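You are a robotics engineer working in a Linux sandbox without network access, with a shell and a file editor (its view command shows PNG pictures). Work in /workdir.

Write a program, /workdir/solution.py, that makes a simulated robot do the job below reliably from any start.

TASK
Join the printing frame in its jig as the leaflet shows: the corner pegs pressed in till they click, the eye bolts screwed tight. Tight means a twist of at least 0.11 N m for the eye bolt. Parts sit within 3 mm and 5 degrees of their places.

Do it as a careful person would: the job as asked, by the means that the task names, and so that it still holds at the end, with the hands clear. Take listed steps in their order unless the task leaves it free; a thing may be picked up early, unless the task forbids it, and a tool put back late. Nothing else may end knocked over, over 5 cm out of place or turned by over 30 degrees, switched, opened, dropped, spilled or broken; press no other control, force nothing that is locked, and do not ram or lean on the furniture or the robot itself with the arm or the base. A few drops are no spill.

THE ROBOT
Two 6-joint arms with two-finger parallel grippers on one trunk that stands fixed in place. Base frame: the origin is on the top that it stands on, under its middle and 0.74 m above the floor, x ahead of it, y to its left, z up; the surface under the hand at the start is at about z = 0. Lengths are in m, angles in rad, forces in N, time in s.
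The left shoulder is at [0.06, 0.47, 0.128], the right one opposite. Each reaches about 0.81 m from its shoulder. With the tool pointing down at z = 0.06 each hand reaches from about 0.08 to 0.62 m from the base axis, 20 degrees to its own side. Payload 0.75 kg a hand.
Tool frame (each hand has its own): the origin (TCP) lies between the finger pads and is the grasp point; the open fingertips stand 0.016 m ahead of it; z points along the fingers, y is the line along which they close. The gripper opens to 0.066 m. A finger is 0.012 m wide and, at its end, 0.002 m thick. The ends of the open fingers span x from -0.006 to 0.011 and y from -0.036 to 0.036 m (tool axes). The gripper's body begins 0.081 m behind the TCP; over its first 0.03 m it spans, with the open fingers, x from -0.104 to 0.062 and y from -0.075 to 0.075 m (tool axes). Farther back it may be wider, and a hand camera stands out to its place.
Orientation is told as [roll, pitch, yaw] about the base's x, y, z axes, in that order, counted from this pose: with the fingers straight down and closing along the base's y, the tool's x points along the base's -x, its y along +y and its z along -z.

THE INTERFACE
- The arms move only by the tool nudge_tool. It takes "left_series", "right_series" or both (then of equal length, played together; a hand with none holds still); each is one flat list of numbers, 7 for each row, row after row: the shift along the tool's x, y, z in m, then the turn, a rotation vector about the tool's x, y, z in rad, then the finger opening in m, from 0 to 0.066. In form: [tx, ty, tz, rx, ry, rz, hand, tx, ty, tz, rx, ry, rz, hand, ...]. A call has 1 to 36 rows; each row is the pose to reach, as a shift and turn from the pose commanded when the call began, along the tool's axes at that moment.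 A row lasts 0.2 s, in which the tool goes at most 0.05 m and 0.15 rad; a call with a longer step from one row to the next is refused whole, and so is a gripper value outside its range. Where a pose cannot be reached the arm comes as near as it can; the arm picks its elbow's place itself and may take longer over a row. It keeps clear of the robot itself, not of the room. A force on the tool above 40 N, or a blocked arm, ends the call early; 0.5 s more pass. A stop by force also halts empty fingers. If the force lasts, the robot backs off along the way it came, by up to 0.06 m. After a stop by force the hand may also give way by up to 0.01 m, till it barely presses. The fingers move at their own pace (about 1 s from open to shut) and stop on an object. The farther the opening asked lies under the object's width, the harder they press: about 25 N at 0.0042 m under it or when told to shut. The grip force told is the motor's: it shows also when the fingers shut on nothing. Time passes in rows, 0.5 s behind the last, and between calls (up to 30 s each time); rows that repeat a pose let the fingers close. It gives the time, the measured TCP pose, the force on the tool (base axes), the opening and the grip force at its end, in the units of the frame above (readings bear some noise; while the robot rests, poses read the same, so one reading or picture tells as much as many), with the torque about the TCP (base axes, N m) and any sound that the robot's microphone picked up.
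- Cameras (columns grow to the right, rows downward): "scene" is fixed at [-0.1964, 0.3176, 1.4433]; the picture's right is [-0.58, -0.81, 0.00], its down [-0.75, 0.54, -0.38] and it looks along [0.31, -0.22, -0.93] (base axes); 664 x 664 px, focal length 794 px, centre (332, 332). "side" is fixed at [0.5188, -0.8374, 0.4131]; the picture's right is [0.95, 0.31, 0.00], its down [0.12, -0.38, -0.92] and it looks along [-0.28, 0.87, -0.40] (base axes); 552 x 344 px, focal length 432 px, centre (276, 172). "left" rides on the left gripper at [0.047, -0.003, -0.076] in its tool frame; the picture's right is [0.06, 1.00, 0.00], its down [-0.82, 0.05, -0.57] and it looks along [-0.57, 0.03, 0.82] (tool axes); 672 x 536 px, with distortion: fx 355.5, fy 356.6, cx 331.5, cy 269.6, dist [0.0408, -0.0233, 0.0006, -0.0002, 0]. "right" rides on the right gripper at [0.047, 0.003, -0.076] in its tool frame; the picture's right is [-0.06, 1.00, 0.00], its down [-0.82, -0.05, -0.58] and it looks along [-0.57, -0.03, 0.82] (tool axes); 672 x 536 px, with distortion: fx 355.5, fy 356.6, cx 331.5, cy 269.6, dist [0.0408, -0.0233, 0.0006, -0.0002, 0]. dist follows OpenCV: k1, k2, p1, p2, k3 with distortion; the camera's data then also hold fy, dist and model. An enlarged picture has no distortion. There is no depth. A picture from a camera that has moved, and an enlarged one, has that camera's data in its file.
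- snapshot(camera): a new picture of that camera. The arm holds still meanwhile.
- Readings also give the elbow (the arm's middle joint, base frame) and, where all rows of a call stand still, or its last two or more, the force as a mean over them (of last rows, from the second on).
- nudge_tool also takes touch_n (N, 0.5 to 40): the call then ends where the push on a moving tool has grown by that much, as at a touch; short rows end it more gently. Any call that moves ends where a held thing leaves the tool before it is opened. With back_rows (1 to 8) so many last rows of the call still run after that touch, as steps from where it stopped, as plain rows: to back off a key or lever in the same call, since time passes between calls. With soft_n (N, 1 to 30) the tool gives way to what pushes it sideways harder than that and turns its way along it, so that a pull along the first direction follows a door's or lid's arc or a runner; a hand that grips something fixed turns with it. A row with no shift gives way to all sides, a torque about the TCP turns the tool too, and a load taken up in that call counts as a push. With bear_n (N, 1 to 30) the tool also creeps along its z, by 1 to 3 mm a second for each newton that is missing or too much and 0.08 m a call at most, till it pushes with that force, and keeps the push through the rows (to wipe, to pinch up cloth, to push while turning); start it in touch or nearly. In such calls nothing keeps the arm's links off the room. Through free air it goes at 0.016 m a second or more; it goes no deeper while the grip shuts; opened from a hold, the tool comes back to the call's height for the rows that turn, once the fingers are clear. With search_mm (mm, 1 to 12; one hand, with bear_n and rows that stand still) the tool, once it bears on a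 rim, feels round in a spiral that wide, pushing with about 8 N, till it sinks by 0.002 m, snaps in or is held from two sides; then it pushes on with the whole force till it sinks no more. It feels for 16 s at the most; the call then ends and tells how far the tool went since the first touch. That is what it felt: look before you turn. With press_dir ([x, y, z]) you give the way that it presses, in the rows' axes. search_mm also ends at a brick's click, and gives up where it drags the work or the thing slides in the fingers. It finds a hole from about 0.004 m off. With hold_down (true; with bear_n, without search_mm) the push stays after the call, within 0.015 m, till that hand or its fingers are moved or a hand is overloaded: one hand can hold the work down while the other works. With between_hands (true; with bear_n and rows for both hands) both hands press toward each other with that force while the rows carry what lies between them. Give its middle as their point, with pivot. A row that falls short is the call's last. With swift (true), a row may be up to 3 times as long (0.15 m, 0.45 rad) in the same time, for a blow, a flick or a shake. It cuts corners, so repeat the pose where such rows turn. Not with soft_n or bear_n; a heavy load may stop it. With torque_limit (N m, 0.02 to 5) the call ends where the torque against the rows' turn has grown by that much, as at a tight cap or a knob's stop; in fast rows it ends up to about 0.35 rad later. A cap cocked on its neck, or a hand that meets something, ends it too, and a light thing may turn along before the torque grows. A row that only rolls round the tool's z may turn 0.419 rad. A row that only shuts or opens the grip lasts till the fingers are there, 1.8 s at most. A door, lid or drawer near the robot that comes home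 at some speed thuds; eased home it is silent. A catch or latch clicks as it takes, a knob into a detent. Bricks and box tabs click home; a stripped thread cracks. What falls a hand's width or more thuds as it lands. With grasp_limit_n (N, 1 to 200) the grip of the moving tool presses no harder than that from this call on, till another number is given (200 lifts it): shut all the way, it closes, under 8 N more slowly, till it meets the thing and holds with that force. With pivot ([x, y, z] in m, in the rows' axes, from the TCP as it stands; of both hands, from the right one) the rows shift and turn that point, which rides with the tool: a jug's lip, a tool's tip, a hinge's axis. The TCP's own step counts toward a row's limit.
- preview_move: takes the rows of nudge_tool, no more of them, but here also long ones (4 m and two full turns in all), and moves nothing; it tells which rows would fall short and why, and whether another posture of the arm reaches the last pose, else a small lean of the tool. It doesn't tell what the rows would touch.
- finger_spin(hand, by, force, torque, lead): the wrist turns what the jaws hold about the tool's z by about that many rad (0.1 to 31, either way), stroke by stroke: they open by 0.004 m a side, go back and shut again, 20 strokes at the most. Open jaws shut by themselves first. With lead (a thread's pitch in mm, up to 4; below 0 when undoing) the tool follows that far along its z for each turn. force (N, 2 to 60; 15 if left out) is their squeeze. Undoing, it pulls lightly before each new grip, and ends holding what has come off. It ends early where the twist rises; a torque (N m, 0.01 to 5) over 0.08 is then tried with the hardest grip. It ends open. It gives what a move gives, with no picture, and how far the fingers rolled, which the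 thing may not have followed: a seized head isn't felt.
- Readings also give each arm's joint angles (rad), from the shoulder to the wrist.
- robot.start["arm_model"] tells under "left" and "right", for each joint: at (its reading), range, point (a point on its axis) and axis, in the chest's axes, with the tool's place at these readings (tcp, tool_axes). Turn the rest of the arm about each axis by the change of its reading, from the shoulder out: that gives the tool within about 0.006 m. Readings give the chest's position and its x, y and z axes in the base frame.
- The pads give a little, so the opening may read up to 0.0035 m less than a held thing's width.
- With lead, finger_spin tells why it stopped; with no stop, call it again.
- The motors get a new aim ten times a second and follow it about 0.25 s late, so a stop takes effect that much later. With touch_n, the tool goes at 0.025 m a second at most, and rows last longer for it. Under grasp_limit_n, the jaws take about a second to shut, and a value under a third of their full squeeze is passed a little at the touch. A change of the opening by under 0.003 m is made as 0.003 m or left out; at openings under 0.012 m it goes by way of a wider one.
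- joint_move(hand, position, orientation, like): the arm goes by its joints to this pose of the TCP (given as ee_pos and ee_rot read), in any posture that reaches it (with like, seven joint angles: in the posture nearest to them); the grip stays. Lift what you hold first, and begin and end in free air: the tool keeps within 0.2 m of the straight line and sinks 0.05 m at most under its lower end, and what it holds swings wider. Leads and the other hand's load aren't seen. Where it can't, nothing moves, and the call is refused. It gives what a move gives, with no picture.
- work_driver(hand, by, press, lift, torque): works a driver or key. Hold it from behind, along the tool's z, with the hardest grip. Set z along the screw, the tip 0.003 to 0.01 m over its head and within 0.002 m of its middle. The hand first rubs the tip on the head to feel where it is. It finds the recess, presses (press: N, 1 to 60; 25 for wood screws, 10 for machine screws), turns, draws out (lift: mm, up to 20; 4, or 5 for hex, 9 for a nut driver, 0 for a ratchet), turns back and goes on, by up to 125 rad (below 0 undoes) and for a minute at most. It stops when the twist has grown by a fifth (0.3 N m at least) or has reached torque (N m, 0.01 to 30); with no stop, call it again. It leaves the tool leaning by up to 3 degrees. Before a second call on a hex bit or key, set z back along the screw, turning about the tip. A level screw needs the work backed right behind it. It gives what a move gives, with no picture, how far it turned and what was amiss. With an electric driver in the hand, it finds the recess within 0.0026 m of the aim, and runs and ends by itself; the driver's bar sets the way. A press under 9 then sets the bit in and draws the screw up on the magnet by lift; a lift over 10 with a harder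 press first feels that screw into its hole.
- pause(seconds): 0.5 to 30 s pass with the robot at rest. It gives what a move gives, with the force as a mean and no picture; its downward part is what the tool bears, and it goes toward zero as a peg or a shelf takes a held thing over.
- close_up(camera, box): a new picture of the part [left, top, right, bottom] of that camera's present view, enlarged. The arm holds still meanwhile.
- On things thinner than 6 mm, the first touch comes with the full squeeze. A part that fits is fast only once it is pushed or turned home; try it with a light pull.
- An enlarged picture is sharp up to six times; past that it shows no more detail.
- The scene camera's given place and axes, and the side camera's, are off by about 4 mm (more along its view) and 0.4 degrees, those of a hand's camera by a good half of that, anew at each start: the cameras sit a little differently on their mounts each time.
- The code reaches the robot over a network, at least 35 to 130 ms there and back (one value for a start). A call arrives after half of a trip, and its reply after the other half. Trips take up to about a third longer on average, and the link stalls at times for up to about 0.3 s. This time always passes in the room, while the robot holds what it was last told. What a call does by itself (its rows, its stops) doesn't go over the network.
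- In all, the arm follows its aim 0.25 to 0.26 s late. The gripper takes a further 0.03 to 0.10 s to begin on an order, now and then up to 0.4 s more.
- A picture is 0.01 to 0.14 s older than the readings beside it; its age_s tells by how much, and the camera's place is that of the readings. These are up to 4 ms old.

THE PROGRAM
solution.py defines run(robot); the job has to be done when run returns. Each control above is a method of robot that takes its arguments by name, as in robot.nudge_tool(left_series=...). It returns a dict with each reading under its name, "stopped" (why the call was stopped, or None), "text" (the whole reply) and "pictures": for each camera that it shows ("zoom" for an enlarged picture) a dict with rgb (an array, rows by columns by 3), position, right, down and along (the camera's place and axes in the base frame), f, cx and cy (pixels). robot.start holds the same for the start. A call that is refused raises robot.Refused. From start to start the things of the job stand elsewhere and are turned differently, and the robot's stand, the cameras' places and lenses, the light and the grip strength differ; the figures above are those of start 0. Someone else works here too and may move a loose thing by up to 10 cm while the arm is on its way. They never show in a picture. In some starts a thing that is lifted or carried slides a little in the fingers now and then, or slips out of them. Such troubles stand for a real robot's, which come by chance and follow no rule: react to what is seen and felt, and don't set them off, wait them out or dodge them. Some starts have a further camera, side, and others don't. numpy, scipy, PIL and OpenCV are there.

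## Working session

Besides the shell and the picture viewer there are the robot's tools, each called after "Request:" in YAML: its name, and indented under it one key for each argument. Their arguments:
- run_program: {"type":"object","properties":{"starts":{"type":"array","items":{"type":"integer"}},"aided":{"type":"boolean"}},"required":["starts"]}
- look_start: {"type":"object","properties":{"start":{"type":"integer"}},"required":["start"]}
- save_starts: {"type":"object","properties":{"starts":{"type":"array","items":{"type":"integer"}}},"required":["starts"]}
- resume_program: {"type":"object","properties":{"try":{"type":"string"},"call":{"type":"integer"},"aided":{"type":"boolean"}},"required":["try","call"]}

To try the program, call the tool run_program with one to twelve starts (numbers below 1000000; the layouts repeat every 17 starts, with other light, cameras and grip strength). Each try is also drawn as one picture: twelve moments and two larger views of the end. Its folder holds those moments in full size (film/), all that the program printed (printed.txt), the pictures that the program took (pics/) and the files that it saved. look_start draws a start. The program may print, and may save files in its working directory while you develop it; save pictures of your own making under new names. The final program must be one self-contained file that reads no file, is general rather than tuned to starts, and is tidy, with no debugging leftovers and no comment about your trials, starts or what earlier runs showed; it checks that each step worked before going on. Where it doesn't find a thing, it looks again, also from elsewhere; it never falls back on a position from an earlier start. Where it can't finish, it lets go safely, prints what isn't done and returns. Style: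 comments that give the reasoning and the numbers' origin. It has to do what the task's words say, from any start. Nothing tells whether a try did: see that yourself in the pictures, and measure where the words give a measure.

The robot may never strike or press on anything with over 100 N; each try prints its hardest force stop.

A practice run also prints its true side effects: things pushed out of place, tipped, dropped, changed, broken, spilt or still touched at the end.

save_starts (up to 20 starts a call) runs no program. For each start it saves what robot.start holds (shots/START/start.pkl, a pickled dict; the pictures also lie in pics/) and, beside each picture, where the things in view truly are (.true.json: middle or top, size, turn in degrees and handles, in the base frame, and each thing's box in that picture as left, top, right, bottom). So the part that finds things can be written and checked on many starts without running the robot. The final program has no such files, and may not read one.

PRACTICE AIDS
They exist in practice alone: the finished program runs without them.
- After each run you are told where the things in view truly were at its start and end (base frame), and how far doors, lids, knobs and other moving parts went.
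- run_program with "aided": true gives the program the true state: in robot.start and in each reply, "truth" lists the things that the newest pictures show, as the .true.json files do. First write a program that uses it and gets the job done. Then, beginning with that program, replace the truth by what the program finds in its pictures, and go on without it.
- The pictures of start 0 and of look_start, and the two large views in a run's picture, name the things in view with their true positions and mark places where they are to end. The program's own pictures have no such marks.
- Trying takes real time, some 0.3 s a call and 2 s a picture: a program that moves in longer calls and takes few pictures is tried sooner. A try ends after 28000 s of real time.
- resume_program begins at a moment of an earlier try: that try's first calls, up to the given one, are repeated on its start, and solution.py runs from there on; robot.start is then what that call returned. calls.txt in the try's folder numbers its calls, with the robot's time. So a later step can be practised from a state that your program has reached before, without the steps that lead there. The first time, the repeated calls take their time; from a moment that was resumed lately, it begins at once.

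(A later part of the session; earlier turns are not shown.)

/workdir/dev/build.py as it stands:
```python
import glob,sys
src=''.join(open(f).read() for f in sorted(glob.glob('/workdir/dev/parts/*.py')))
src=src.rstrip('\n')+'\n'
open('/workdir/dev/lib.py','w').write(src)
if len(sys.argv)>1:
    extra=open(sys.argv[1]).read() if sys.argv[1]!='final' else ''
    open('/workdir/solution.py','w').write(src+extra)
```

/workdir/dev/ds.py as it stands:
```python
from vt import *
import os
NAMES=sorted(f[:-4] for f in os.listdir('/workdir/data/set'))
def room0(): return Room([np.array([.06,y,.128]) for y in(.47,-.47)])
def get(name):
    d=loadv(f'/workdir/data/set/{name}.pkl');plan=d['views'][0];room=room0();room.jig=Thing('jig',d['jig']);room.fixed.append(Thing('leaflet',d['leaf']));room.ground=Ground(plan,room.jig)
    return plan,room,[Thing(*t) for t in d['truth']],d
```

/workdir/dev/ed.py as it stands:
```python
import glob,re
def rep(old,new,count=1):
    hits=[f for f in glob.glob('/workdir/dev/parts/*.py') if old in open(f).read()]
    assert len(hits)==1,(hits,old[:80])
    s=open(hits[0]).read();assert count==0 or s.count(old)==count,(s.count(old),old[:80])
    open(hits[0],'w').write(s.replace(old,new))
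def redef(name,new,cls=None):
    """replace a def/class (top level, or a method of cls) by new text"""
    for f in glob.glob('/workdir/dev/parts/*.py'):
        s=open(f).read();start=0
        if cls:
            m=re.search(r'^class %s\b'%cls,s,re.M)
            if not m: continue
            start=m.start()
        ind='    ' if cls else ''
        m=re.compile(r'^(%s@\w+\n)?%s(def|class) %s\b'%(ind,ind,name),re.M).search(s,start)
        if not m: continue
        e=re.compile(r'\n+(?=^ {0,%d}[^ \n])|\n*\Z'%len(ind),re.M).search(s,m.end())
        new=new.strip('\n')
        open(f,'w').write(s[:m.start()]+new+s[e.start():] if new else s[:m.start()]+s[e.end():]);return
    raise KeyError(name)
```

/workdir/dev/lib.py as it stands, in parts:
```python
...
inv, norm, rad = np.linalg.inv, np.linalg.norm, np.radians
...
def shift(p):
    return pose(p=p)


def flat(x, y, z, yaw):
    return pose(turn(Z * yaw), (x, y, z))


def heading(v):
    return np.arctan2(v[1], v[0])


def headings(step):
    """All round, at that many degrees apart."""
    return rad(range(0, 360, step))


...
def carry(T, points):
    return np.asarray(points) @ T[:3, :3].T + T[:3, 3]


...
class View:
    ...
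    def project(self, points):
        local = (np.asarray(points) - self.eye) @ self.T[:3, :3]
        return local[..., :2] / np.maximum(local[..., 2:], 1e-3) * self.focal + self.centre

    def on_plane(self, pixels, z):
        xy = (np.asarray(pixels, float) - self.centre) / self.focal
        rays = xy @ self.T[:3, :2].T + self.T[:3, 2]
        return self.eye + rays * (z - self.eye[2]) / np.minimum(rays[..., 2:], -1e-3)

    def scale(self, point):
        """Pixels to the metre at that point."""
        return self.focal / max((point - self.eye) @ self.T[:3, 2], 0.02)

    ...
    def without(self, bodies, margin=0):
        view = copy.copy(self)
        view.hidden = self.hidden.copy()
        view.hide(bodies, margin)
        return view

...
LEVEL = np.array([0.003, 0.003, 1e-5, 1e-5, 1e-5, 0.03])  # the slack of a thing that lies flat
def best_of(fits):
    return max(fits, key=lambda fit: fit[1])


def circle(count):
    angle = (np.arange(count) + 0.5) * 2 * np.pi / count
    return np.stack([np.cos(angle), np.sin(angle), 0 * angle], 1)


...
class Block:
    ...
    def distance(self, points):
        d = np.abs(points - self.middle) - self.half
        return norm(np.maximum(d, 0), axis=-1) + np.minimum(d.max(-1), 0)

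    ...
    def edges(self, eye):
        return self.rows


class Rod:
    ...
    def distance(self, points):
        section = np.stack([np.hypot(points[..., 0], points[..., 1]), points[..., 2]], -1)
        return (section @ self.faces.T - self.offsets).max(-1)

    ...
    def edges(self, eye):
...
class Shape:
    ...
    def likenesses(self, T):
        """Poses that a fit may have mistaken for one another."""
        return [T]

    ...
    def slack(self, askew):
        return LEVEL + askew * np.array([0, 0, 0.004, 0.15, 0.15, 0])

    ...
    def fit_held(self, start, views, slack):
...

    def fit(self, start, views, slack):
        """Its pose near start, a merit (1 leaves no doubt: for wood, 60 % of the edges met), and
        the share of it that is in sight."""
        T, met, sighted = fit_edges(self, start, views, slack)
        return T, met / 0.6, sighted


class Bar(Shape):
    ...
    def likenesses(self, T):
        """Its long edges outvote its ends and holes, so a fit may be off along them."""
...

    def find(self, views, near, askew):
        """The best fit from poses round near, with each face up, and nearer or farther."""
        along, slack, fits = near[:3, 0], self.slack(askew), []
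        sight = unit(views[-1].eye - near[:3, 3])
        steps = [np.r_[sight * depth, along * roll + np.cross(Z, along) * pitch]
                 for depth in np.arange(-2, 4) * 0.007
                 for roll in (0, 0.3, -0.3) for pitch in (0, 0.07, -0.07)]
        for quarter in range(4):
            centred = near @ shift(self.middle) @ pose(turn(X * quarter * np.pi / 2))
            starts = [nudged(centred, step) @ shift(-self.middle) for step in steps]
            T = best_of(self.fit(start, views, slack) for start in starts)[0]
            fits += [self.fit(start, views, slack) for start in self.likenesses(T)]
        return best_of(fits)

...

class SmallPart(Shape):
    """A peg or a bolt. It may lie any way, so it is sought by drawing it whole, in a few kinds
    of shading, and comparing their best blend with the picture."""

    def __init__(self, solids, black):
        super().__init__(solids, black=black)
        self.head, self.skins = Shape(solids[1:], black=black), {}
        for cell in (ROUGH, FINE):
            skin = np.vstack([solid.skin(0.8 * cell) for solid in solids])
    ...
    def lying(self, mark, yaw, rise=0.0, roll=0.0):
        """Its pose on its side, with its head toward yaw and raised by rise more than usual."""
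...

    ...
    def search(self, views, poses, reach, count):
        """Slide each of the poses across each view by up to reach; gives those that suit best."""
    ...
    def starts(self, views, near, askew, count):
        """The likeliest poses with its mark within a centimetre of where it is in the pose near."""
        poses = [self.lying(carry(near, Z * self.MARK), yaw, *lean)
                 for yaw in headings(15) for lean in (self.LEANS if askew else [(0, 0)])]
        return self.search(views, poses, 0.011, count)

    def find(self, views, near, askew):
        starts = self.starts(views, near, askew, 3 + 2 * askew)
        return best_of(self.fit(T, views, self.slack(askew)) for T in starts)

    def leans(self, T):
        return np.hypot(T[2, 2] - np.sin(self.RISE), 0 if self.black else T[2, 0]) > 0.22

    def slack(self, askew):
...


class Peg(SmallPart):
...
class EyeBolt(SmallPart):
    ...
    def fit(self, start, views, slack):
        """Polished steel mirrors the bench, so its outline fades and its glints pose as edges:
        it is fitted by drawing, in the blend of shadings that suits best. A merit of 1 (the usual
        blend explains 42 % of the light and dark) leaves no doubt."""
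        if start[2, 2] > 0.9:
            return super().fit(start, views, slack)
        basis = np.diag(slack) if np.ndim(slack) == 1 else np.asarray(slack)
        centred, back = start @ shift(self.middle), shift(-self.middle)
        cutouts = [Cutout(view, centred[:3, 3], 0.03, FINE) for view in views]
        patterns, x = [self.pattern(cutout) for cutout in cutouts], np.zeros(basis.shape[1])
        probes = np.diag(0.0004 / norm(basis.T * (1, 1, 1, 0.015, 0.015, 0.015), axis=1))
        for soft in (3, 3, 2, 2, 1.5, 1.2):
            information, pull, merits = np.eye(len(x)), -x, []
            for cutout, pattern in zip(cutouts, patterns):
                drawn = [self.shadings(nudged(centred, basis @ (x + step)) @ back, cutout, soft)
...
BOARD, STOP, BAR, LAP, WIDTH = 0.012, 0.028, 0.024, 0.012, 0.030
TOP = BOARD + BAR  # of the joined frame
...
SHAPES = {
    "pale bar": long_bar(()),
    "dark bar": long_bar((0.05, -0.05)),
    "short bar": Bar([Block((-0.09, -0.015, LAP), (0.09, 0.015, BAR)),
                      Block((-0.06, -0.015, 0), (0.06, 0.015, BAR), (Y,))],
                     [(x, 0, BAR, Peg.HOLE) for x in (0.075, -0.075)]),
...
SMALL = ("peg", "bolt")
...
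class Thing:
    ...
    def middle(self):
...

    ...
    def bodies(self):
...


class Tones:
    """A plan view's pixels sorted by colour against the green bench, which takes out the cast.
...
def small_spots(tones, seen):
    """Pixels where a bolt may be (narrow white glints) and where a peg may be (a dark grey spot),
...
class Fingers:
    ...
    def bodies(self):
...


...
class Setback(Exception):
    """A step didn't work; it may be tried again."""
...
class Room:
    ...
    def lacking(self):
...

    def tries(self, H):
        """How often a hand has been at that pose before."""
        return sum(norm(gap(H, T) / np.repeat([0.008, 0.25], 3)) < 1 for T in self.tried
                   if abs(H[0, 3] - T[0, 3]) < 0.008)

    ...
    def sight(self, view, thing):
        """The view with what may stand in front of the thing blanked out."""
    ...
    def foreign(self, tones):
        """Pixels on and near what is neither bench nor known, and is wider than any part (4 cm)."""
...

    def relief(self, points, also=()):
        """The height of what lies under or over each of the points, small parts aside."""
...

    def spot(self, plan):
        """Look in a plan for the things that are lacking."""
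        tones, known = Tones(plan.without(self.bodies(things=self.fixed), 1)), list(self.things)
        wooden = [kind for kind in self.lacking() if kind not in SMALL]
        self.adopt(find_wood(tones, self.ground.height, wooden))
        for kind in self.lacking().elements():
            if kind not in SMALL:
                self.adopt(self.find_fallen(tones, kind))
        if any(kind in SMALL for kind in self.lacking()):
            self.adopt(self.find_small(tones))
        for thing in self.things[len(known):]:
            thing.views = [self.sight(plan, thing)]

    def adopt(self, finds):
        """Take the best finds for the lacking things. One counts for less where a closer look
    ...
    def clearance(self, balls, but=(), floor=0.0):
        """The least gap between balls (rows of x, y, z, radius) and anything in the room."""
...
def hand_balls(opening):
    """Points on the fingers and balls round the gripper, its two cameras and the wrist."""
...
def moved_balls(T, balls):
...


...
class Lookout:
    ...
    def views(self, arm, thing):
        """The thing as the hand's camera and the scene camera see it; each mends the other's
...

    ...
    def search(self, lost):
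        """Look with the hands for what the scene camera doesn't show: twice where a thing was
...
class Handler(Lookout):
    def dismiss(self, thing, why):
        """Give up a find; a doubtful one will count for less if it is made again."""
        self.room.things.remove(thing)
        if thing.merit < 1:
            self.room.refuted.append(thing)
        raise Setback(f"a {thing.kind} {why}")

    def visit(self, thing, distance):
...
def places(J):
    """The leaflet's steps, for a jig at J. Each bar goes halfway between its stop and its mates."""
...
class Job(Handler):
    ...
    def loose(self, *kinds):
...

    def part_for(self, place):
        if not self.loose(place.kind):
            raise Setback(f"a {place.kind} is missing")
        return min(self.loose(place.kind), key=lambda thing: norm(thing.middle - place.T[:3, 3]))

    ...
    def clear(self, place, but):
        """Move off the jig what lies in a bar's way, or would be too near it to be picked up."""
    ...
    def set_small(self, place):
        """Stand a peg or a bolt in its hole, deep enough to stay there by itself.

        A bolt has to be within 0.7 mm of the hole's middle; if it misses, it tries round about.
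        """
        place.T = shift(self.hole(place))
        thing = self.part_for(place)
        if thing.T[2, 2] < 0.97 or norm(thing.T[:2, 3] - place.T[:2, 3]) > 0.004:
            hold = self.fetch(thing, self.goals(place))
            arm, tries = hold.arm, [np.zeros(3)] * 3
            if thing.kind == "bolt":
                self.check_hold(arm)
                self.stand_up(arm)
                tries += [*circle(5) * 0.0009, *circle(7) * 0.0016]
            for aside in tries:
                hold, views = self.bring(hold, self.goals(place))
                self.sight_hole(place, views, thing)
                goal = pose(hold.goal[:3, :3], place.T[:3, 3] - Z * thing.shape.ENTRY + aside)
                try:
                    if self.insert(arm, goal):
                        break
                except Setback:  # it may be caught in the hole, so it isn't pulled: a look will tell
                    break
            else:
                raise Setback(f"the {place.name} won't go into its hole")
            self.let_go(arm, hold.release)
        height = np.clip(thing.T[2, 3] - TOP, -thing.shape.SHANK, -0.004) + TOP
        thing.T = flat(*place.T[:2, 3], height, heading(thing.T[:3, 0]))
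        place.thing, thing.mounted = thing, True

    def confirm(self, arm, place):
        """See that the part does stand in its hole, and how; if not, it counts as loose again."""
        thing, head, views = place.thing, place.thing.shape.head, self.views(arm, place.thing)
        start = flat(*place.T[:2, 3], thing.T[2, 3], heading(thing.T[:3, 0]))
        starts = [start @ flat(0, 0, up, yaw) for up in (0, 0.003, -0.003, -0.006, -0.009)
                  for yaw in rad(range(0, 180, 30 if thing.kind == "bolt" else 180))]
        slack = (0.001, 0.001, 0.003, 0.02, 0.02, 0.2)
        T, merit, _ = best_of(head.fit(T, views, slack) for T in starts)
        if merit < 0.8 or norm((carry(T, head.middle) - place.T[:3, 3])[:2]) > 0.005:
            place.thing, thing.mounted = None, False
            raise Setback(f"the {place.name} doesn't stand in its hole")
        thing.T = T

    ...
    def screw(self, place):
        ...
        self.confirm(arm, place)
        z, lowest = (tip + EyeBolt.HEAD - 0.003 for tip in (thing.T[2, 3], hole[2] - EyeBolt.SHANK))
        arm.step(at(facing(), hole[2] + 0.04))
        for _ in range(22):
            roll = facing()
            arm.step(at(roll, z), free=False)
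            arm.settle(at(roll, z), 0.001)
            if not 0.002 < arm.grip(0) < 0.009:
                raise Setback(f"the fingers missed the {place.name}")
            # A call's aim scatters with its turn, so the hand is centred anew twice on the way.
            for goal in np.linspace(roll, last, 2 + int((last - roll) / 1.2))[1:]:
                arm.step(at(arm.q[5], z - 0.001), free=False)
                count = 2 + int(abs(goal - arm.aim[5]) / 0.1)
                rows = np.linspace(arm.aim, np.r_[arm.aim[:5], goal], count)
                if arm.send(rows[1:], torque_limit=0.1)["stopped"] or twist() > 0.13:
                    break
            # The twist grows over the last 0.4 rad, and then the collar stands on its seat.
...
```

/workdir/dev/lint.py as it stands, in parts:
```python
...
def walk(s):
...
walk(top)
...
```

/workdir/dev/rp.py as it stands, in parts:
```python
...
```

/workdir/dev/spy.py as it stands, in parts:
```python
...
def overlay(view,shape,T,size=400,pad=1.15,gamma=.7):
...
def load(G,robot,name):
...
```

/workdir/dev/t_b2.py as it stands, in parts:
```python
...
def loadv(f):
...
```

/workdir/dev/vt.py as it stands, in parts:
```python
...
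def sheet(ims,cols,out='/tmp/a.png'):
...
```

View /tmp/a.png

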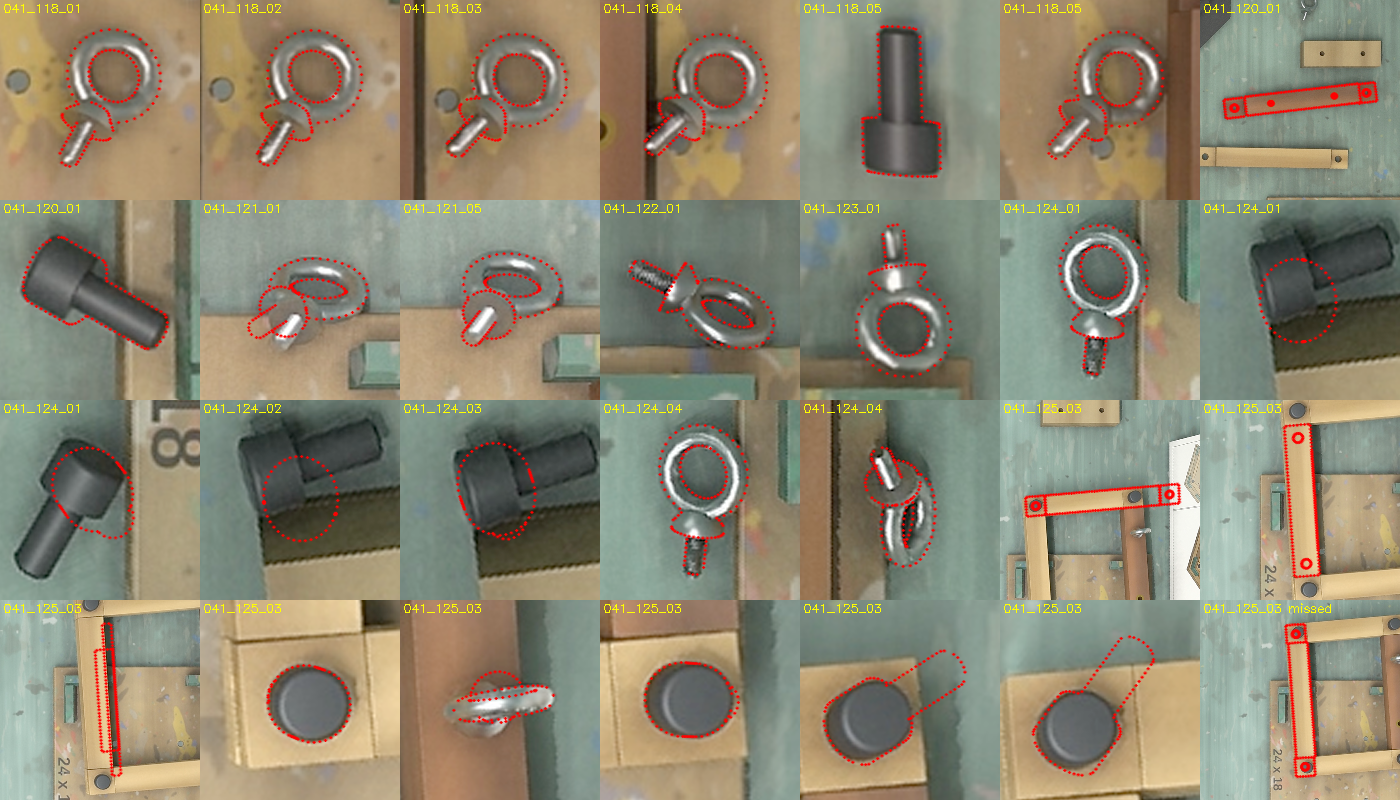

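```bash
cd /workdir/dev; cat > t_false.py <<'EOF'
from ds import *
from multiprocessing import Pool
cv2.setNumThreads(1);sh=SHAPES['bolt']
def one(n):
    plan,room,truth,d=get(n);room.things=[t for t in truth if t.kind not in SMALL];out=[]
    tones=Tones(plan.without(room.bodies(things=room.fixed),1));plan=tones.plan
    for k,pixel in enumerate(small_spots(tones,(plan.hidden==0)&~room.foreign(tones))['bolt'][:5]):
        h=sh.HEAD_HEIGHT+.005
        ray=plan.on_plane(pixel,np.array([[TOP],[0.03],[BAR],[BOARD],[0]])+h);mark=ray[(room.relief(ray)>ray[:,2]-h-.001).argmax()]
        o=min((t for t in truth if t.kind=='bolt'),key=lambda t:norm(t.middle-mark));true=norm(o.middle-mark)<.03
        if true and abs(o.T[2,2]+.17)<.1: continue
        near=Thing('bolt',sh.lying(mark,0));vs=[room.sight(plan,near)];T,m,s=sh.find(vs,near.T,True)
        f=sh.fit_held(T,vs,sh.slack(True)*.11);free=room.clearance(moved_balls(T,sh.balls),room.fixed)
        out.append((n,k,true,m,2*m-f[1]*f[2],f[1],f[2],T[2,2],free*1e3,len(sh.edges(carry(inv(T),plan.eye))),overlay(plan,sh,T,160,1.3)))
    return out
N=[n for n in NAMES if n.endswith('_01') or n[0]=='K' or n.startswith('041_118')]
pickle.dump(sum(Pool(2).map(one,N,1),[]),open('../data/false.pkl','wb'))
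EOF
time ./py t_false.py; cat > t_tmp.py <<'EOF'
from ds import *
R=pickle.load(open('../data/false.pkl','rb'))
print('name k true m shade outl sighted T22 free nedges')
for t in(1,0):
    S=sorted([r for r in R if r[2]==t],key=lambda r:-r[3])
    for r in S[:26]: print(r[0],r[1],int(r[2]),np.array(r[3:10]))
    print(len(S))
sheet([cv2.putText(r[-1],'%s %.2f'%(r[0],r[3]),(3,12),0,.4,(255,255,0)) for r in S[:16]],8)
EOF
./py t_tmp.py
```

```text
name k true m shade outl sighted T22 free nedges
K03 1 1 [  1.29   1.35   1.23   1.     0.24  -0.65 112.  ]
038_20_01 3 1 [  1.26   1.23   1.29   1.     0.21   1.22 116.  ]
041_122_01 2 1 [  1.24   1.17   1.32   1.     0.19  -1.1  117.  ]
033_3_01 1 1 [  1.24   1.15   1.33   1.     0.24   0.2  113.  ]
041_123_01 1 1 [  1.19   1.41   0.97   1.     0.3   -0.03 111.  ]
040_107_01 0 1 [  1.18   1.09   1.27   1.     0.15  -2.88 113.  ]
041_124_01 0 1 [  1.16   0.96   1.35   1.     0.18   0.52 111.  ]
K05 0 1 [  1.15   1.02   1.28   1.     0.17   2.97 111.  ]
033_4_01 0 1 [  1.14   1.25   1.02   1.     0.3   -1.09 110.  ]
038_4_01 0 1 [  1.13   1.25   1.     1.     0.3   -1.02 110.  ]
040_106_01 1 1 [  1.12   1.32   0.91   1.     0.32  -2.11 113.  ]
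040_105_01 2 1 [  1.11   1.05   1.16   1.     0.18   1.7  118.  ]
K04 0 1 [  1.1    1.21   1.     1.     0.27  -1.79 112.  ]
K02 1 1 [ 1.1   1.12  1.09  1.    0.91 -6.12 81.  ]
033_2_01 1 1 [  0.93   0.81   1.05   1.    -0.53   3.45 115.  ]
041_121_01 1 1 [  0.78   0.69   0.88   1.    -0.45   7.73 124.  ]
040_104_01 2 1 [  0.65   0.21   1.1    1.    -0.55   3.81 100.  ]
17
040_100_01 2 0 [ 1.26  1.26  1.27  1.    0.97 -8.41 97.  ]
K00 4 0 [  1.25   1.26   1.24   1.     0.99 -20.19  99.  ]
K14 3 0 [ 1.23  1.23  1.23  1.    0.95 -6.07 98.  ]
038_30_01 2 0 [ 1.2   1.2   1.2   1.    0.93 -6.58 98.  ]
038_26_01 3 0 [ 1.19  1.19  1.2   1.    0.92 -7.34 99.  ]
K00 3 0 [  1.19   1.19   1.19   1.     0.98 -20.08  96.  ]
K05 2 0 [ 1.19  1.18  1.2   1.    0.94 -6.78 97.  ]
040_102_01 2 0 [  1.18   1.18   1.18   1.     0.93 -18.29 104.  ]
033_0_01 3 0 [  1.13   1.12   1.15   1.     0.92 -18.6   98.  ]
040_111_01 3 0 [  1.13   1.13   1.12   1.     0.99 -20.87  99.  ]
033_0_01 4 0 [  1.12   1.13   1.12   1.     0.93 -18.03  82.  ]
040_105_01 1 0 [  1.09   1.07   1.11   1.     0.97 -19.34  78.  ]
K12 0 0 [  1.08   1.     1.15   1.    -0.21   3.17 119.  ]
041_117_01 2 0 [  1.03   1.04   1.02   1.     0.98 -20.28  94.  ]
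033_13_01 2 0 [  1.02   1.02   1.02   1.     0.98 -19.43  93.  ]
041_119_01 3 0 [  1.     0.79   1.21   1.    -0.1    0.11 103.  ]
041_127_01 2 0 [  0.99   0.99   0.98   1.     0.98 -19.42  97.  ]
038_34_01 2 0 [  0.97   0.73   1.21   1.    -0.17  -3.75 105.  ]
040_116_01 4 0 [  0.95   0.98   1.03   0.9    0.99 -20.72 101.  ]
033_2_01 2 0 [  0.95   0.94   0.96   1.     1.   -17.09 109.  ]
041_124_01 3 0 [  0.94   0.72   1.16   1.     0.14  -3.19 103.  ]
040_116_01 2 0 [  0.89   1.24   1.11   0.5    0.94 -18.92  98.  ]
041_127_01 3 0 [ 0.89  0.89  0.9   1.    0.99 -5.84 86.  ]
K06 3 0 [  0.87   0.79   0.95   1.    -0.05  -1.8  102.  ]
K02 2 0 [  0.86   0.86   0.86   1.     0.97 -19.39  98.  ]
041_126_01 2 0 [ 0.83  0.52  1.13  1.   -0.08 -2.11 95.  ]
107
real	3m30.121s
user	6m34.279s
sys	0m16.721s
```

View /tmp/a.png

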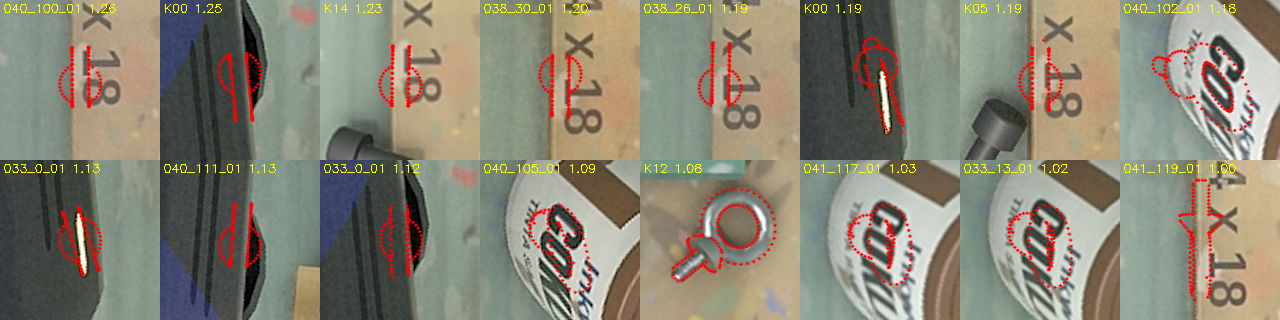

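```bash
cd /workdir/dev; cat > e_tmp.py <<'EOF'
from ed import *
redef('find','','SmallPart')
rep('''        return self.search(views, poses, 0.011, count)
''','''        return self.search(views, poses, 0.011, count)

    def fit_standing(self, start, views):
        """How it stands in a hole, where only its head shows."""
        starts = [start @ flat(0, 0, up, yaw) for up in (0, 0.003, -0.003, -0.006, -0.009)
                  for yaw in rad(range(0, 180, 180 if self.black else 30))]
        slack = (0.001, 0.001, 0.003, 0.02, 0.02, 0.2)
        return best_of(self.head.fit(T, views, slack) for T in starts)
''')
rep('''    def fit(self, start, views, slack):
        """Black plastic''','''    def find(self, views, near, askew):
        starts = self.starts(views, near, askew, 3 + 2 * askew)
        return best_of(self.fit(T, views, self.slack(askew)) for T in starts)

    def fit(self, start, views, slack):
        """Black plastic''')
redef('find','','EyeBolt')
redef('refit','''
    def outline(self, start, views, slack):
        T, merit, sighted = self.fit_held(start, views, slack)
        return T, merit * min(1, sighted / 0.85)

    def judge(self, start, views):
        """Its shading and its outline may each mislead, but seldom both; so both are to judge."""
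        T, merit, sighted = self.fit(start, views, self.slack(False))
        return T, (merit + self.outline(T, views, self.slack(False) / 3)[1]) / 2, sighted

    def find(self, views, near, askew):
        """Where it leans on something it mirrors that, so there its outline leads the search:
        first to the eye, then round that to the shank. It never rests on its tip."""
        starts = self.starts(views, near, askew, 30 if askew else 3)
        if askew:
            trace = functools.partial(self.outline, views=views, slack=self.slack(True))
            eyes = sorted((trace(trace(T)[0]) for T in starts), key=lambda fit: -fit[1])[:3]
            starts = [best_of(trace(T) for T in self.likenesses(eye, headings(15))
                              if T[2, 2] < 0.7)[0] for eye, _ in eyes]
        return best_of(self.judge(T, views) for T in starts)

    def refit(self, start, views):
        starts = [start, *self.likenesses(super().refit(start, views)[0])]
        return best_of(self.judge(T, views) for T in starts)
''','EyeBolt')
rep('''        if start[2, 2] > 0.9:
            return super().fit(start, views, slack)
''','')
rep('''    def spot(self, plan):
''','''    def find_standing(self, plan):
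        """Pegs and bolts that stand in the frame's holes."""
        for hole in self.holes():
            kind = "peg" if hole[3] == Peg.HOLE else "bolt"
            near = Thing(kind, shift(hole[:3] - Z * SHAPES[kind].ENTRY))
            T, merit, sighted = near.shape.fit_standing(near.T, [self.sight(plan, near)])
            if merit * sighted > 0.9:
                yield Thing(kind, T, merit)

    def spot(self, plan):
''')
rep('''        if any(kind in SMALL for kind in self.lacking()):
''','''        self.adopt(self.find_standing(plan))
        if any(kind in SMALL for kind in self.lacking()):
''')
rep('''    def tries(self, H):''','''    def holes(self):
        """The holes of the bars that lie in the jig, as rows of x, y, z and radius."""
        return [hole for bar in self.things if bar.mounted
                for hole in moved_balls(bar.T, bar.shape.holes)]

    def tries(self, H):''')
redef('hole','','Job')
rep('''        place.T = shift(self.hole(place))
''','''        holes = np.array(self.room.holes())[:, :3]
        place.T = shift(holes[norm(holes - place.T[:3, 3], axis=1).argmin()])
''')
redef('confirm','''
    def confirm(self, arm, place):
        """See that the part does stand in its hole, and how."""
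        thing, hole = place.thing, place.T[:2, 3]
        start = flat(*hole, thing.T[2, 3], heading(thing.T[:3, 0]))
        T, merit, _ = thing.shape.fit_standing(start, self.views(arm, thing))
        if merit < 0.8 or norm(carry(T, Z * thing.shape.HEAD)[:2] - hole) > 0.005:
            self.dismiss(thing, "doesn't stand in its hole")
        thing.T = T
''','Job')
redef('dismiss','''
    def dismiss(self, thing, why):
        """Give up a find; it will count for less if it is made again."""
        self.room.things.remove(thing)
        self.room.refuted.append(thing)
        raise Setback(f"a {thing.kind} {why}")
''','Handler')
rep('''        if not self.loose(place.kind):
            raise''','''        if not self.loose(place.kind):
            self.room.refuted.clear()  # one of those may have been right after all
            raise''')
EOF
./py e_tmp.py && ./py build.py && ./py lint.py; grep -n "start\[2, 2\]\|\.fit(thing" parts/*.py
cat > t_tmp.py <<'EOF'
from ds import *
from multiprocessing import Pool
cv2.setNumThreads(1)
def one(n):
    plan,room,truth,d=get(n);P=list(places(room.jig.T));out=[]
    room.things=[t for t in truth if t.kind not in SMALL and any(p.kind==t.kind and norm(p.T[:3,3]-t.T[:3,3])<.004 for p in P)]
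    for t in room.things: t.mounted=True;t.T=t.shape.fit(t.T,[room.sight(plan,t)],LEVEL)[0]
    for hole in room.holes():
        kind = "peg" if hole[3] == Peg.HOLE else "bolt"
        near = Thing(kind, shift(hole[:3] - Z * SHAPES[kind].ENTRY))
        T, merit, sighted = near.shape.fit_standing(near.T, [room.sight(plan, near)])
        out.append((n,kind,hole[2]>.03,any(t.kind==kind and t.T[2,2]>.9 and norm(t.middle[:2]-hole[:2])<.005 for t in truth),merit*sighted,overlay(plan,near.shape.head,T,140,1.5)))
    return out
R=sum(Pool(2).map(one,[n for n in NAMES if n[0]!='K' and not n.endswith('_01')]),[]);ims=[]
for kind,top,true in itertools.product(SMALL,(1,0),(1,0)):
    S=sorted([r for r in R if r[1:4]==(kind,top,true)],key=lambda r:r[4]*(1 if true else -1))
    print(kind,'top',top,'true',true,len(S),np.array([r[4] for r in S[:12]]))
    ims+=[r[5] for r in S[:5]]
sheet(ims,10)
EOF
time ./py t_tmp.py
```

```text
unused run
parts/i_look.py:90:            T, merit, sighted = thing.shape.fit(thing.T, [view], thing.shape.slack(False))
peg top 1 true 1 212 [0.28 0.5  0.51 1.4  1.4  1.46 1.49 1.52 1.55 1.57 1.58 1.58]
peg top 1 true 0 148 [0.65 0.61 0.57 0.57 0.55 0.55 0.53 0.52 0.51 0.5  0.5  0.5 ]
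peg top 0 true 1 212 [1.43 1.43 1.52 1.55 1.55 1.55 1.57 1.58 1.58 1.58 1.6  1.6 ]
peg top 0 true 0 280 [0.59 0.59 0.55 0.53 0.52 0.52 0.51 0.51 0.5  0.5  0.5  0.48]
bolt top 1 true 1 14 [1.21 1.22 1.24 1.27 1.29 1.3  1.31 1.33 1.33 1.34 1.36 1.39]
bolt top 1 true 0 244 [0.85 0.84 0.83 0.8  0.8  0.79 0.78 0.78 0.78 0.77 0.77 0.77]
bolt top 0 true 1 0 []
bolt top 0 true 0 0 []
real	0m44.877s
user	1m26.203s
sys	0m0.978s
```

View /tmp/a.png

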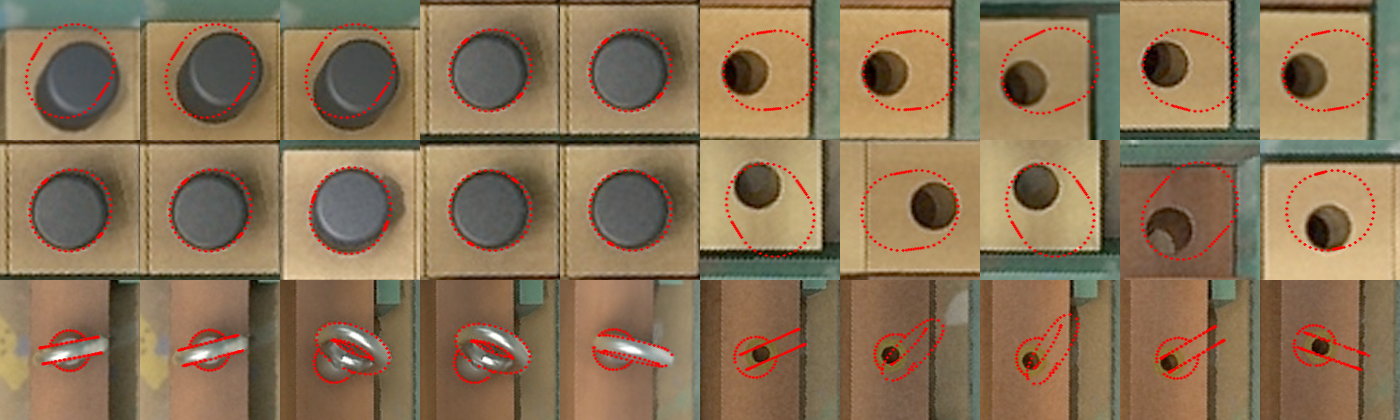

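```bash
cd /workdir/dev; cat > e_tmp.py <<'EOF'
from ed import *
rep('''        """Pegs and bolts that stand in the frame's holes."""''','''        """Pegs and bolts that stand in the frame's holes. An empty hole has a merit under 0.9."""''')
rep("if merit * sighted > 0.9:","if merit * sighted > 1.05:")
redef('holes','''
    def holes(self):
        """The holes in the frame's top so far, as rows of x, y, z and radius."""
        return [hole for bar in self.things if bar.mounted
                for hole in moved_balls(bar.T, bar.shape.holes) if hole[2] > TOP - LAP / 2]
''','Room')
rep('''                raise Setback(f"the fingers missed the {place.name}")''','''                self.dismiss(thing, "isn't between the fingers")''')
EOF
./py e_tmp.py && ./py build.py && ./py lint.py; ./py t_lean.py; time ./py t_set.py 040 041_11 041_121 041_124 K 2>&1 | grep 'bolt' | sed 's/clutter\[[^]]*\]//g; s/| peg[^|]*//g'
```

```text
unused run
plan lean 22 bad 4 merit good [0.96 1.07 1.14] bad [0.94 1.22 0.64 0.91] t 2.5
looks 32 bad 4 merit good [0.74 0.88 1.08] bad [0.57 0.68 0.94 1.06] t 3.7
040_100_01 18s  | bolt m0.97 e3 a0.03 
040_100_02 14s  | bolt m0.99 e2 a0.08 | bolt m0.95 e3 a0.03
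040_104_01 12s  | bolt m0.61 e5 a0.35
040_104_03 12s  | bolt m0.66 e6 a0.37
040_105_01 10s  | bolt* m1.03 e4 a0.11
040_105_02 10s  | bolt* m1.02 e2 a0.13
040_105_03 9s  | bolt* m1.05 e2 a0.14
040_106_01 7s  | bolt* m1.03 e4 a0.05
040_112_01 13s  | bolt m0.97 e3 a0.03
040_115_02 6s  | bolt m0.85 e5 a0.68
041_118_03 13s  | bolt m1.00 e1 a0.01
041_118_05 14s  | bolt m0.98 e3 a0.05
041_121_01 11s  | bolt* m0.71 e14 a0.47
041_121_05 13s  | bolt* m0.67 e14 a0.23
041_124_04 15s  | bolt* m0.94 e12 a2.05
K02 14s  | bolt* m0.81 e13 a0.28
K03 8s  | bolt* m1.21 e1 a0.14
K04 11s  | bolt m1.05 e3 a0.52 | bolt m0.98 e2 a0.04 
K05 5s  | bolt* m1.13 e1 a0.44
K10 12s  | bolt m0.92 e2 a0.11 
K12 24s  | bolt holder m1.62 e24 a0.00 | short bar m1.61 e13 a0.10 | pale bar m1.60 e48 a0.01 | short bar m1.59 e111 a0.01 | dark bar m1.58 e37 a0.01 | bolt m1.22 e24 a0.01 | bolt m1.14 e63 a0.04 | MISSED pale bar [0.32 0.33 0.01] | MISSED dark bar [0.28 0.4  0.01] | MISSED short bar [ 0.34 -0.03  0.01] | MISSED peg [ 0.15 -0.13  0.01] | MISSED peg [ 0.37 -0.23  0.01] | MISSED peg [ 0.21 -0.16  0.01] | MISSED peg [0.42 0.05 0.01] | MISSED bolt [0.24 0.21 0.02] | MISSED bolt [0.33 0.53 0.01] | MISSED peg holder [ 0.29 -0.2   0.01] | MISSED bolt holder [0.27 0.49 0.01]
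real	4m42.857s
user	8m40.089s
sys	0m22.846s
```

```bash
cd /workdir/dev; sed 's/  */ /g' ../runs/041_start121/log.txt | grep -v -e 'thing [^s]' -e CHECKP -e innov -e RECOUNT -e SEARCH | grep -B62 -A14 'arm was stopped' | cut -c1-210 | head -120
```

```text
 examine short bar [ 0.1 -0. -0. -0. -0. 0.3] merit 1.67/1.67 nv 2 n 4 v 25
 #426 step r z34.0 [ 0.1 -0.2 0.1 -5.8 0.1 1.1] F [-0.5 -0.3 1.1] M-2 w43.5 
 #427 step r z28.0 [-0.1 -0. 0. -2.8 1.5 0. ] F [-0.2 0. 0.9] M-1 w43.5 
 #428 step r z22.7 [ 0. 0.3 0.2 -2. 0.5 0.8] F [-0.7 0.2 1. ] M-3 w43.5 *
 #429 step r z17.3 [ 0. -0.3 0.1 -2.9 0.4 0. ] F [-0.1 0.7 1.5] M-2 w43.5 *
 #430 step r z12.0 [ 0.2 -0.5 0.1 -3. -0.2 -3.5] F [-0.9 1.5 0.7] M-6 w43.5 *
 lower left 0.1
 #431 step r z9.0 [ 0.1 -0.8 0.5 -2.1 -0.9 -3.5] F [ 0.2 -1.2 0.8] M-5 w43.5 
 #432 step r z9.0 [ 0.1 -0.7 -0.9 -3. -0.6 -1.8] F [-0.3 -2.1 1.3] M3 w43.5 
 #433 step r z9.0 [-0.1 -0.8 -0.8 -4.8 0.2 -4.3] F [ 0.2 0.7 -1.4] M4 w43.5 
 #434 step r z9.0 [0. 0.6 1.2 5. 0.4 3. ] F [-0.2 1.4 -1.1] M-1 w43.5 
 #435 step r z9.0 [-0.1 0.8 0.4 5.7 2.1 -2. ] F [-1. -1.9 0.2] M2 w43.5 
 #436 step r z9.0 [-0.4 -0.2 -1.2 -2. 1.2 4.1] F [-0.6 -1.2 1.2] M3 w43.5 
 #437 step r z9.0 [-0.2 0. 0.6 0.1 3.8 2.5] F [-0.3 0.9 -2.2] M2 w43.5 
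 #438 grip 0.0 -> 29.1 31.1 moved [-0.1 0.2 0.8 3.9 -0.7 -2. ]
 #439 step r z22.4 [-0.6 0.2 -0.5 3. 3.1 -3.5] F [-0.6 -0.5 -2.5] M1 w29.1 *
 #440 step r z54.0 [-0.5 0.1 -0.4 5. 2.2 -4.5] F [ 0.7 0.2 -1.3] M5 w29.1 
 took right 0.03 tilts 0.25 0.25 to [278.8 58.9 12. ]
 #440 travel right [278.4 58.9 67.4] tilt 0.25
 #442 step r z67.4 [-0.2 -0.2 -0.3 0.6 1.6 -2. ] F [-0.5 -2.9 -0.1] M-3 w29.1 
 in hand [ 0.8 0.1 -0.2 -13.5 0.1 -1.9] merit 1.23 0.66 n 11 v 26
 #444 SEAT_BAR 
 #445 step r z46.0 [0. 0.2 1.6 0.5 0. 0.7] F [ 1.4 4.6 -1.3] M0 w29.1 
 #446 step r z41.0 [ 0.5 -1. -1.7 -2.7 1.9 -7.8] F [ 0.8 -0.6 0.4] M-2 w29.1 
 #447 step r z41.0 [-0.3 -0.7 -2.4 -4.4 3.9 -1.3] F [ 0.6 0.9 -1.5] M1 w29.1 
 #448 step r z41.0 [ 0.1 -0.9 -1.8 -4.3 4. -1.2] F [ 0.8 0.6 -1.3] M3 w29.1 
 #449 step r z41.0 [ 0.4 0.7 -1. 4.3 1.8 -2. ] F [1.3 4.7 0.3] M1 w29.1 
 #450 step r z41.0 [-0.3 -1.1 -0.6 -8.3 -2. 1.8] F [ 0. 0.7 -2.1] M4 w29.1 
 #451 step r z41.0 [-0.3 0.3 -0.3 0.6 1.9 4.1] F [ 1.4 5.3 -1.2] M-3 w29.1 
 #452 step r z37.9 [ 0.2 -1. -1.3 -1.5 1.8 -0.9] F [-0.5 -2.2 -0.9] M3 w29.1 *
 #453 step r z35.1 [ 0.1 -0.8 -1.6 -6.4 1.9 -2.2] F [-1.3 -3.8 0.3] M-5 w29.1 *
 #454 step r z32.3 [ 0.1 -0.9 1.2 -6.3 3.9 -2.2] F [ 0.8 2. -0.1] M-5 w29.1 *
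 #455 step r z29.4 [ 0.6 -1.1 -0.7 -0.8 -2.4 -4.4] F [ 0.5 3.7 -0.5] M-1 w29.1 *
 #456 step r z26.6 [ 0.8 -0.9 1.6 -1.7 -2.4 -1.7] F [-1.4 -6. 1.3] M-2 w29.1 *
 #457 step r z23.8 [ 0.7 -0.9 -1. -3.5 1.5 -2.5] F [-0.3 -0.5 0.7] M-2 w29.1 *
 #458 step r z21.0 [ 0.6 -1.1 1. -1.5 1.4 -0.2] F [ 0. 1.4 -0.2] M0 w29.1 *
 lower left 1.0
 in hand [ 0.2 0.1 -0. -5.8 -5.4 -2. ] merit 1.36 0.34 n 12 v 27
 #460 LET_GO 
 #461 grip 40.0 -> 39.9 0.0 moved [ 1.3 -1.1 -0.1 -1.1 2.9 0.7]
 #462 step r z30.0 [-0.4 0.9 -0.1 -1.7 1.3 4.5] F [ 0.6 1.6 -1.4] M-3 w39.9 *
 #463 step r z42.0 [-0.2 0.5 -0.3 3.1 0.4 2.4] F [-1.1 1.3 -2. ] M2 w39.9 *
 #464 step r z67.0 [-0.1 0.6 -0.8 3.2 -3.1 5.6] F [-0.6 0.9 -1. ] M4 w39.9 *
 examine short bar [-0.2 0.4 -0. -0. -0. 0.6] merit 1.61/1.61 nv 1 n 2 v 28
 #466 LAY_BAR right short bar
 #466 TAKE short bar [ 24.9 -312.7 12. ] cpu 278
 #466 travel right [ 24.9 -312.7 54. ] tilt 0.25
 #468 step r z54.0 [-0. 0.3 0.7 5. 3.6 2.7] F [-0.2 0.5 1.2] M1 w44.1 
 examine short bar [ 0. -0.1 -0. 0. 0. -0.1] merit 1.66/1.66 nv 3 n 4 v 29
 #471 step r z34.0 [-0. -0. 0.8 2.4 2.1 -0.7] F [-0.9 0.4 0.7] M-2 w44.1 
 #472 step r z28.0 [ 0.3 0. 0.4 4.7 0.9 -1. ] F [-0.4 0.7 0.7] M-6 w43.8 
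 #473 step r z22.9 [-0.3 0.3 0.2 -3.7 1.5 0.1] F [-1. 1.3 1.5] M-5 w43.8 *
 #474 step r z17.5 [-1.3 1. 0.8 -0.3 5.3 -2.1] F [-3.1 1.2 2.9] M-15 w43.8 *
 #475 step r z12.0 [-1.5 1.6 0.3 1.6 2.9 -7.3] F [-1.7 1.1 1.4] M-12 w43.8 *
 lower left 0.3
 #476 step r z9.0 [-1.3 2.1 0.3 3. -0.9 -2.2] F [-0.9 2.4 2. ] M-12 w43.5 
 #477 step r z9.0 [-1.6 2.1 0.8 14. 7.7 -9.1] F [-5. 5.6 0.1] M-22 w43.5 
 #478 step r z9.0 [-1.3 1.3 0.3 6.6 5.6 -1.8] F [-3.8 3.7 3.1] M-14 w43.5 
 #479 step r z9.0 [-1.2 1.2 -0.3 2.1 3.5 -1.8] F [-2.8 3.5 -1.1] M-14 w43.5 
 #480 step r z9.0 [-1. 1. -0.2 1.6 1.5 -4.7] F [-6. 5.9 -1.7] M-19 w43.2 
 #481 step r z9.0 [-1.4 1.3 0.7 5.8 6.8 -9. ] F [-5.3 5.3 -3.7] M-21 w43.5 
 TEXT#482 stops so far: 1 stopped (right hand): the arm was blocked (hand on the robot's body); the commanded pose is now the measured one
#482 SETBACK the right arm was stopped: stopped (right hand): the arm was blocked (hand on the robot's body); the commanded pose is now the measured one @ unhindered < step < settle < take < fetch < lay_bar < w
 #483 PUT_ASIDE 
 #484 step r z9.9 [-0.2 0.1 0.1 0.5 2. -2. ] F [-1.7 2.8 -1.9] M-9 w43.5 *
 #485 step r z25.0 [ 0.7 -0.7 0.5 -0.9 -2.1 6.2] F [ 1. 0.1 -1.2] M2 w44.1 *
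 #486 step r z40.6 [ 0.4 -0.9 0.6 -0.5 -0.5 -1.7] F [ 0. -0.2 -2.1] M1 w44.1 *
 #487 step r z56.2 [ 0.4 -1. -0. -2.5 2.1 6.5] F [ 0.3 1.2 -2.2] M3 w44.1 *
 #488 step r z71.2 [-0.1 -1. -0.1 -0.6 1.2 2. ] F [ 0.4 1.1 -1.5] M0 w44.1 *
 #489 step r z86.0 [ 0.4 -0.8 0.4 -0.5 1.2 2.1] F [ 0.8 0. -1.2] M2 w44.1 *
 #489 PUT_ASIDE 
 #490 step l z211.2 [-0.6 0.9 -0.5 0. 0. 2. ] F [-0.5 0.4 -0.8] M-2 w15.0 *
 thing short bar [ 24.9 -312.8 12. ] 1.66 False (array([ 30., -316., 12.]), array([ 5.1, -3.2, 0. ]), 77.0, 0)
 thing short bar [278.6 59.3 24. ] 1.61 True (array([285., 56., 24.]), array([ 6.4, -3.3, 0. ]), -90.0, 0)
 #509 LAY_BAR right short bar
 #509 TAKE short bar [ 24.9 -312.8 12. ] cpu 281
 #509 travel right [ 24.9 -312.8 54. ] tilt 0.25
```

```bash
cd /workdir/dev; cat > t_tmp.py <<'EOF'
from rp import *
ims=[]
for k in(29,30):
    d=loadv('/workdir/runs/041_start121/v/%03d.pkl'%k);H=d['H'];print(d['tag'],H);B=moved_balls(shift(-Z*.045)@H,hand_balls(.044))
    st=Thing('stand',shift((.06,-.47,0)));g=st.distance(B[:,:3])-B[:,3];print(g[-8:]*1e3,g[:-8].min()*1e3,B[g.argmin()]*1e3)
    v=d['views'][1];im=(255*(v.rgb/255.)**.5).astype('u1')
    for u in v.project(carry(st.T,st.shape.corners)): cv2.circle(im,tuple(u.astype(int)),3,(255,0,0),-1)
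    for b in moved_balls(H,hand_balls(.044))[-8:]: cv2.circle(im,tuple(v.project(b[:3]).astype(int)),int(b[3]*v.scale(b[:3])),(255,255,0),1)
    ims.append(cv2.resize(im,(520,520)))
p=loadv('/workdir/runs/041_start121/plan1.pkl')['views'][0];im=(255*(p.rgb/255.)**.5).astype('u1')
for u in p.project(carry(st.T,st.shape.corners)): cv2.circle(im,tuple(u.astype(int)),3,(255,0,0),-1)
c=p.project([.06,-.47,0]).astype(int);ims.append(cv2.resize(im[c[1]-350:c[1]+350,:700],(520,520)))
sheet(ims,3)
EOF
./py t_tmp.py; sed 's/  */ /g' ../runs/041_start121/log.txt | grep -A22 '#509 TAKE' | cut -c1-120
```

```text
ex short bar [[-0.95  0.22  0.24  0.02]
 [ 0.21  0.98 -0.05 -0.31]
 [-0.24  0.01 -0.97  0.05]
 [ 0.    0.    0.    1.  ]]
[16.86 59.41 72.48 61.82 39.57 30.32 50.85 58.83] 11.083562342154577 [  24.52 -345.58   31.08    0.  ]
ex short bar [[ 0.94 -0.22  0.25  0.02]
 [-0.21 -0.98 -0.06 -0.31]
 [ 0.25  0.01 -0.97  0.05]
 [ 0.    0.    0.    1.  ]]
[73.74 60.77 18.34 48.8  70.81 88.17 53.03 61.98] 9.386363833732199 [  24.32 -345.8    29.39    0.  ]
 #509 TAKE short bar [ 24.9 -312.8 12. ] cpu 281
 #509 travel right [ 24.9 -312.8 54. ] tilt 0.25
 #511 step r z54.0 [ 1. -1.2 -1.1 -7.6 -2.1 2.9] F [ 0.3 -0.3 0.4] M-1 w44.1 
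 innov right [-0.3 -0.2 0.2 1.3 -1.8 0.4]
 examine short bar [ 0. -0.1 -0. -0. -0. 0.6] merit 1.61/1.61 nv 2 n 2 v 30
 #514 step r z34.0 [ 1.2 -1.7 0. -8.1 -3.7 -0.2] F [0.6 0.8 1.1] M2 w44.1 
 #515 step r z28.0 [ 0.9 -1.1 -0.6 -2.5 -3.6 5.2] F [-0.7 -0.1 0.5] M0 w44.1 
 #516 step r z28.0 [-0.1 -0.2 -0.3 0.9 -1.5 -1. ] F [ 1.2 0.5 -1.4] M1 w44.1 
 #517 step r z22.4 [ 0.1 -0.4 -0. -1.6 -1.3 1.6] F [-0.2 0.6 1.6] M-4 w44.1 *
 #518 step r z17.2 [ 0.8 -1.4 -0.2 -3.6 -3.5 -1.5] F [-0.5 0.4 1.1] M-1 w44.1 *
 #519 step r z12.0 [ 0.8 -1.2 -0. -3.3 -4.1 -3.1] F [0.1 0.8 1.8] M-8 w44.1 *
 lower left -0.0
 #520 step r z9.0 [ 0.8 -0.7 -0.3 -1.2 -5. -2. ] F [0.1 1. 1.4] M-3 w44.1 
 #521 step r z9.0 [ 0.3 0.1 0.8 1.9 3.8 -1.7] F [ 0.5 1. -0.7] M3 w44.1 
 #522 step r z9.0 [ 0.7 -0.9 -1. -4.6 -3.1 -3.1] F [ 0.3 -0.7 -0.4] M0 w44.1 
 #523 step r z9.0 [ 0.2 -0.7 -0.6 -4.3 -2. 6. ] F [ 0.2 1. -0.6] M1 w44.1 
 #524 step r z9.0 [-0. 0.2 0.9 7.6 -1. -5. ] F [-0.7 1.2 -1.7] M-2 w44.1 
 #525 step r z9.0 [ 0.6 -0.5 -0.2 -2.6 -2.6 -4.5] F [ 0.6 -0.4 1.2] M-3 w44.1 
 #526 step r z9.0 [ 0.1 -0.7 -0.4 -4.4 -2. 2. ] F [-0.7 0.4 -0.5] M-3 w44.1 
 #527 grip 0.0 -> 29.1 30.7 moved [-0.6 0.3 0.9 4.2 1.1 5.1]
 #528 step r z21.4 [-0.1 0.3 0.7 0.1 1.3 -0.3] F [ 0. -0.4 -2. ] M-1 w29.1 *
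 #529 step r z54.0 [-0.5 1. 0.6 -0.4 1.4 6.3] F [-0.2 0.3 -1.7] M1 w29.1 
 took right 0.03 tilts 0.25 0.25 to [ 279.5 -151.7 12. ]
```

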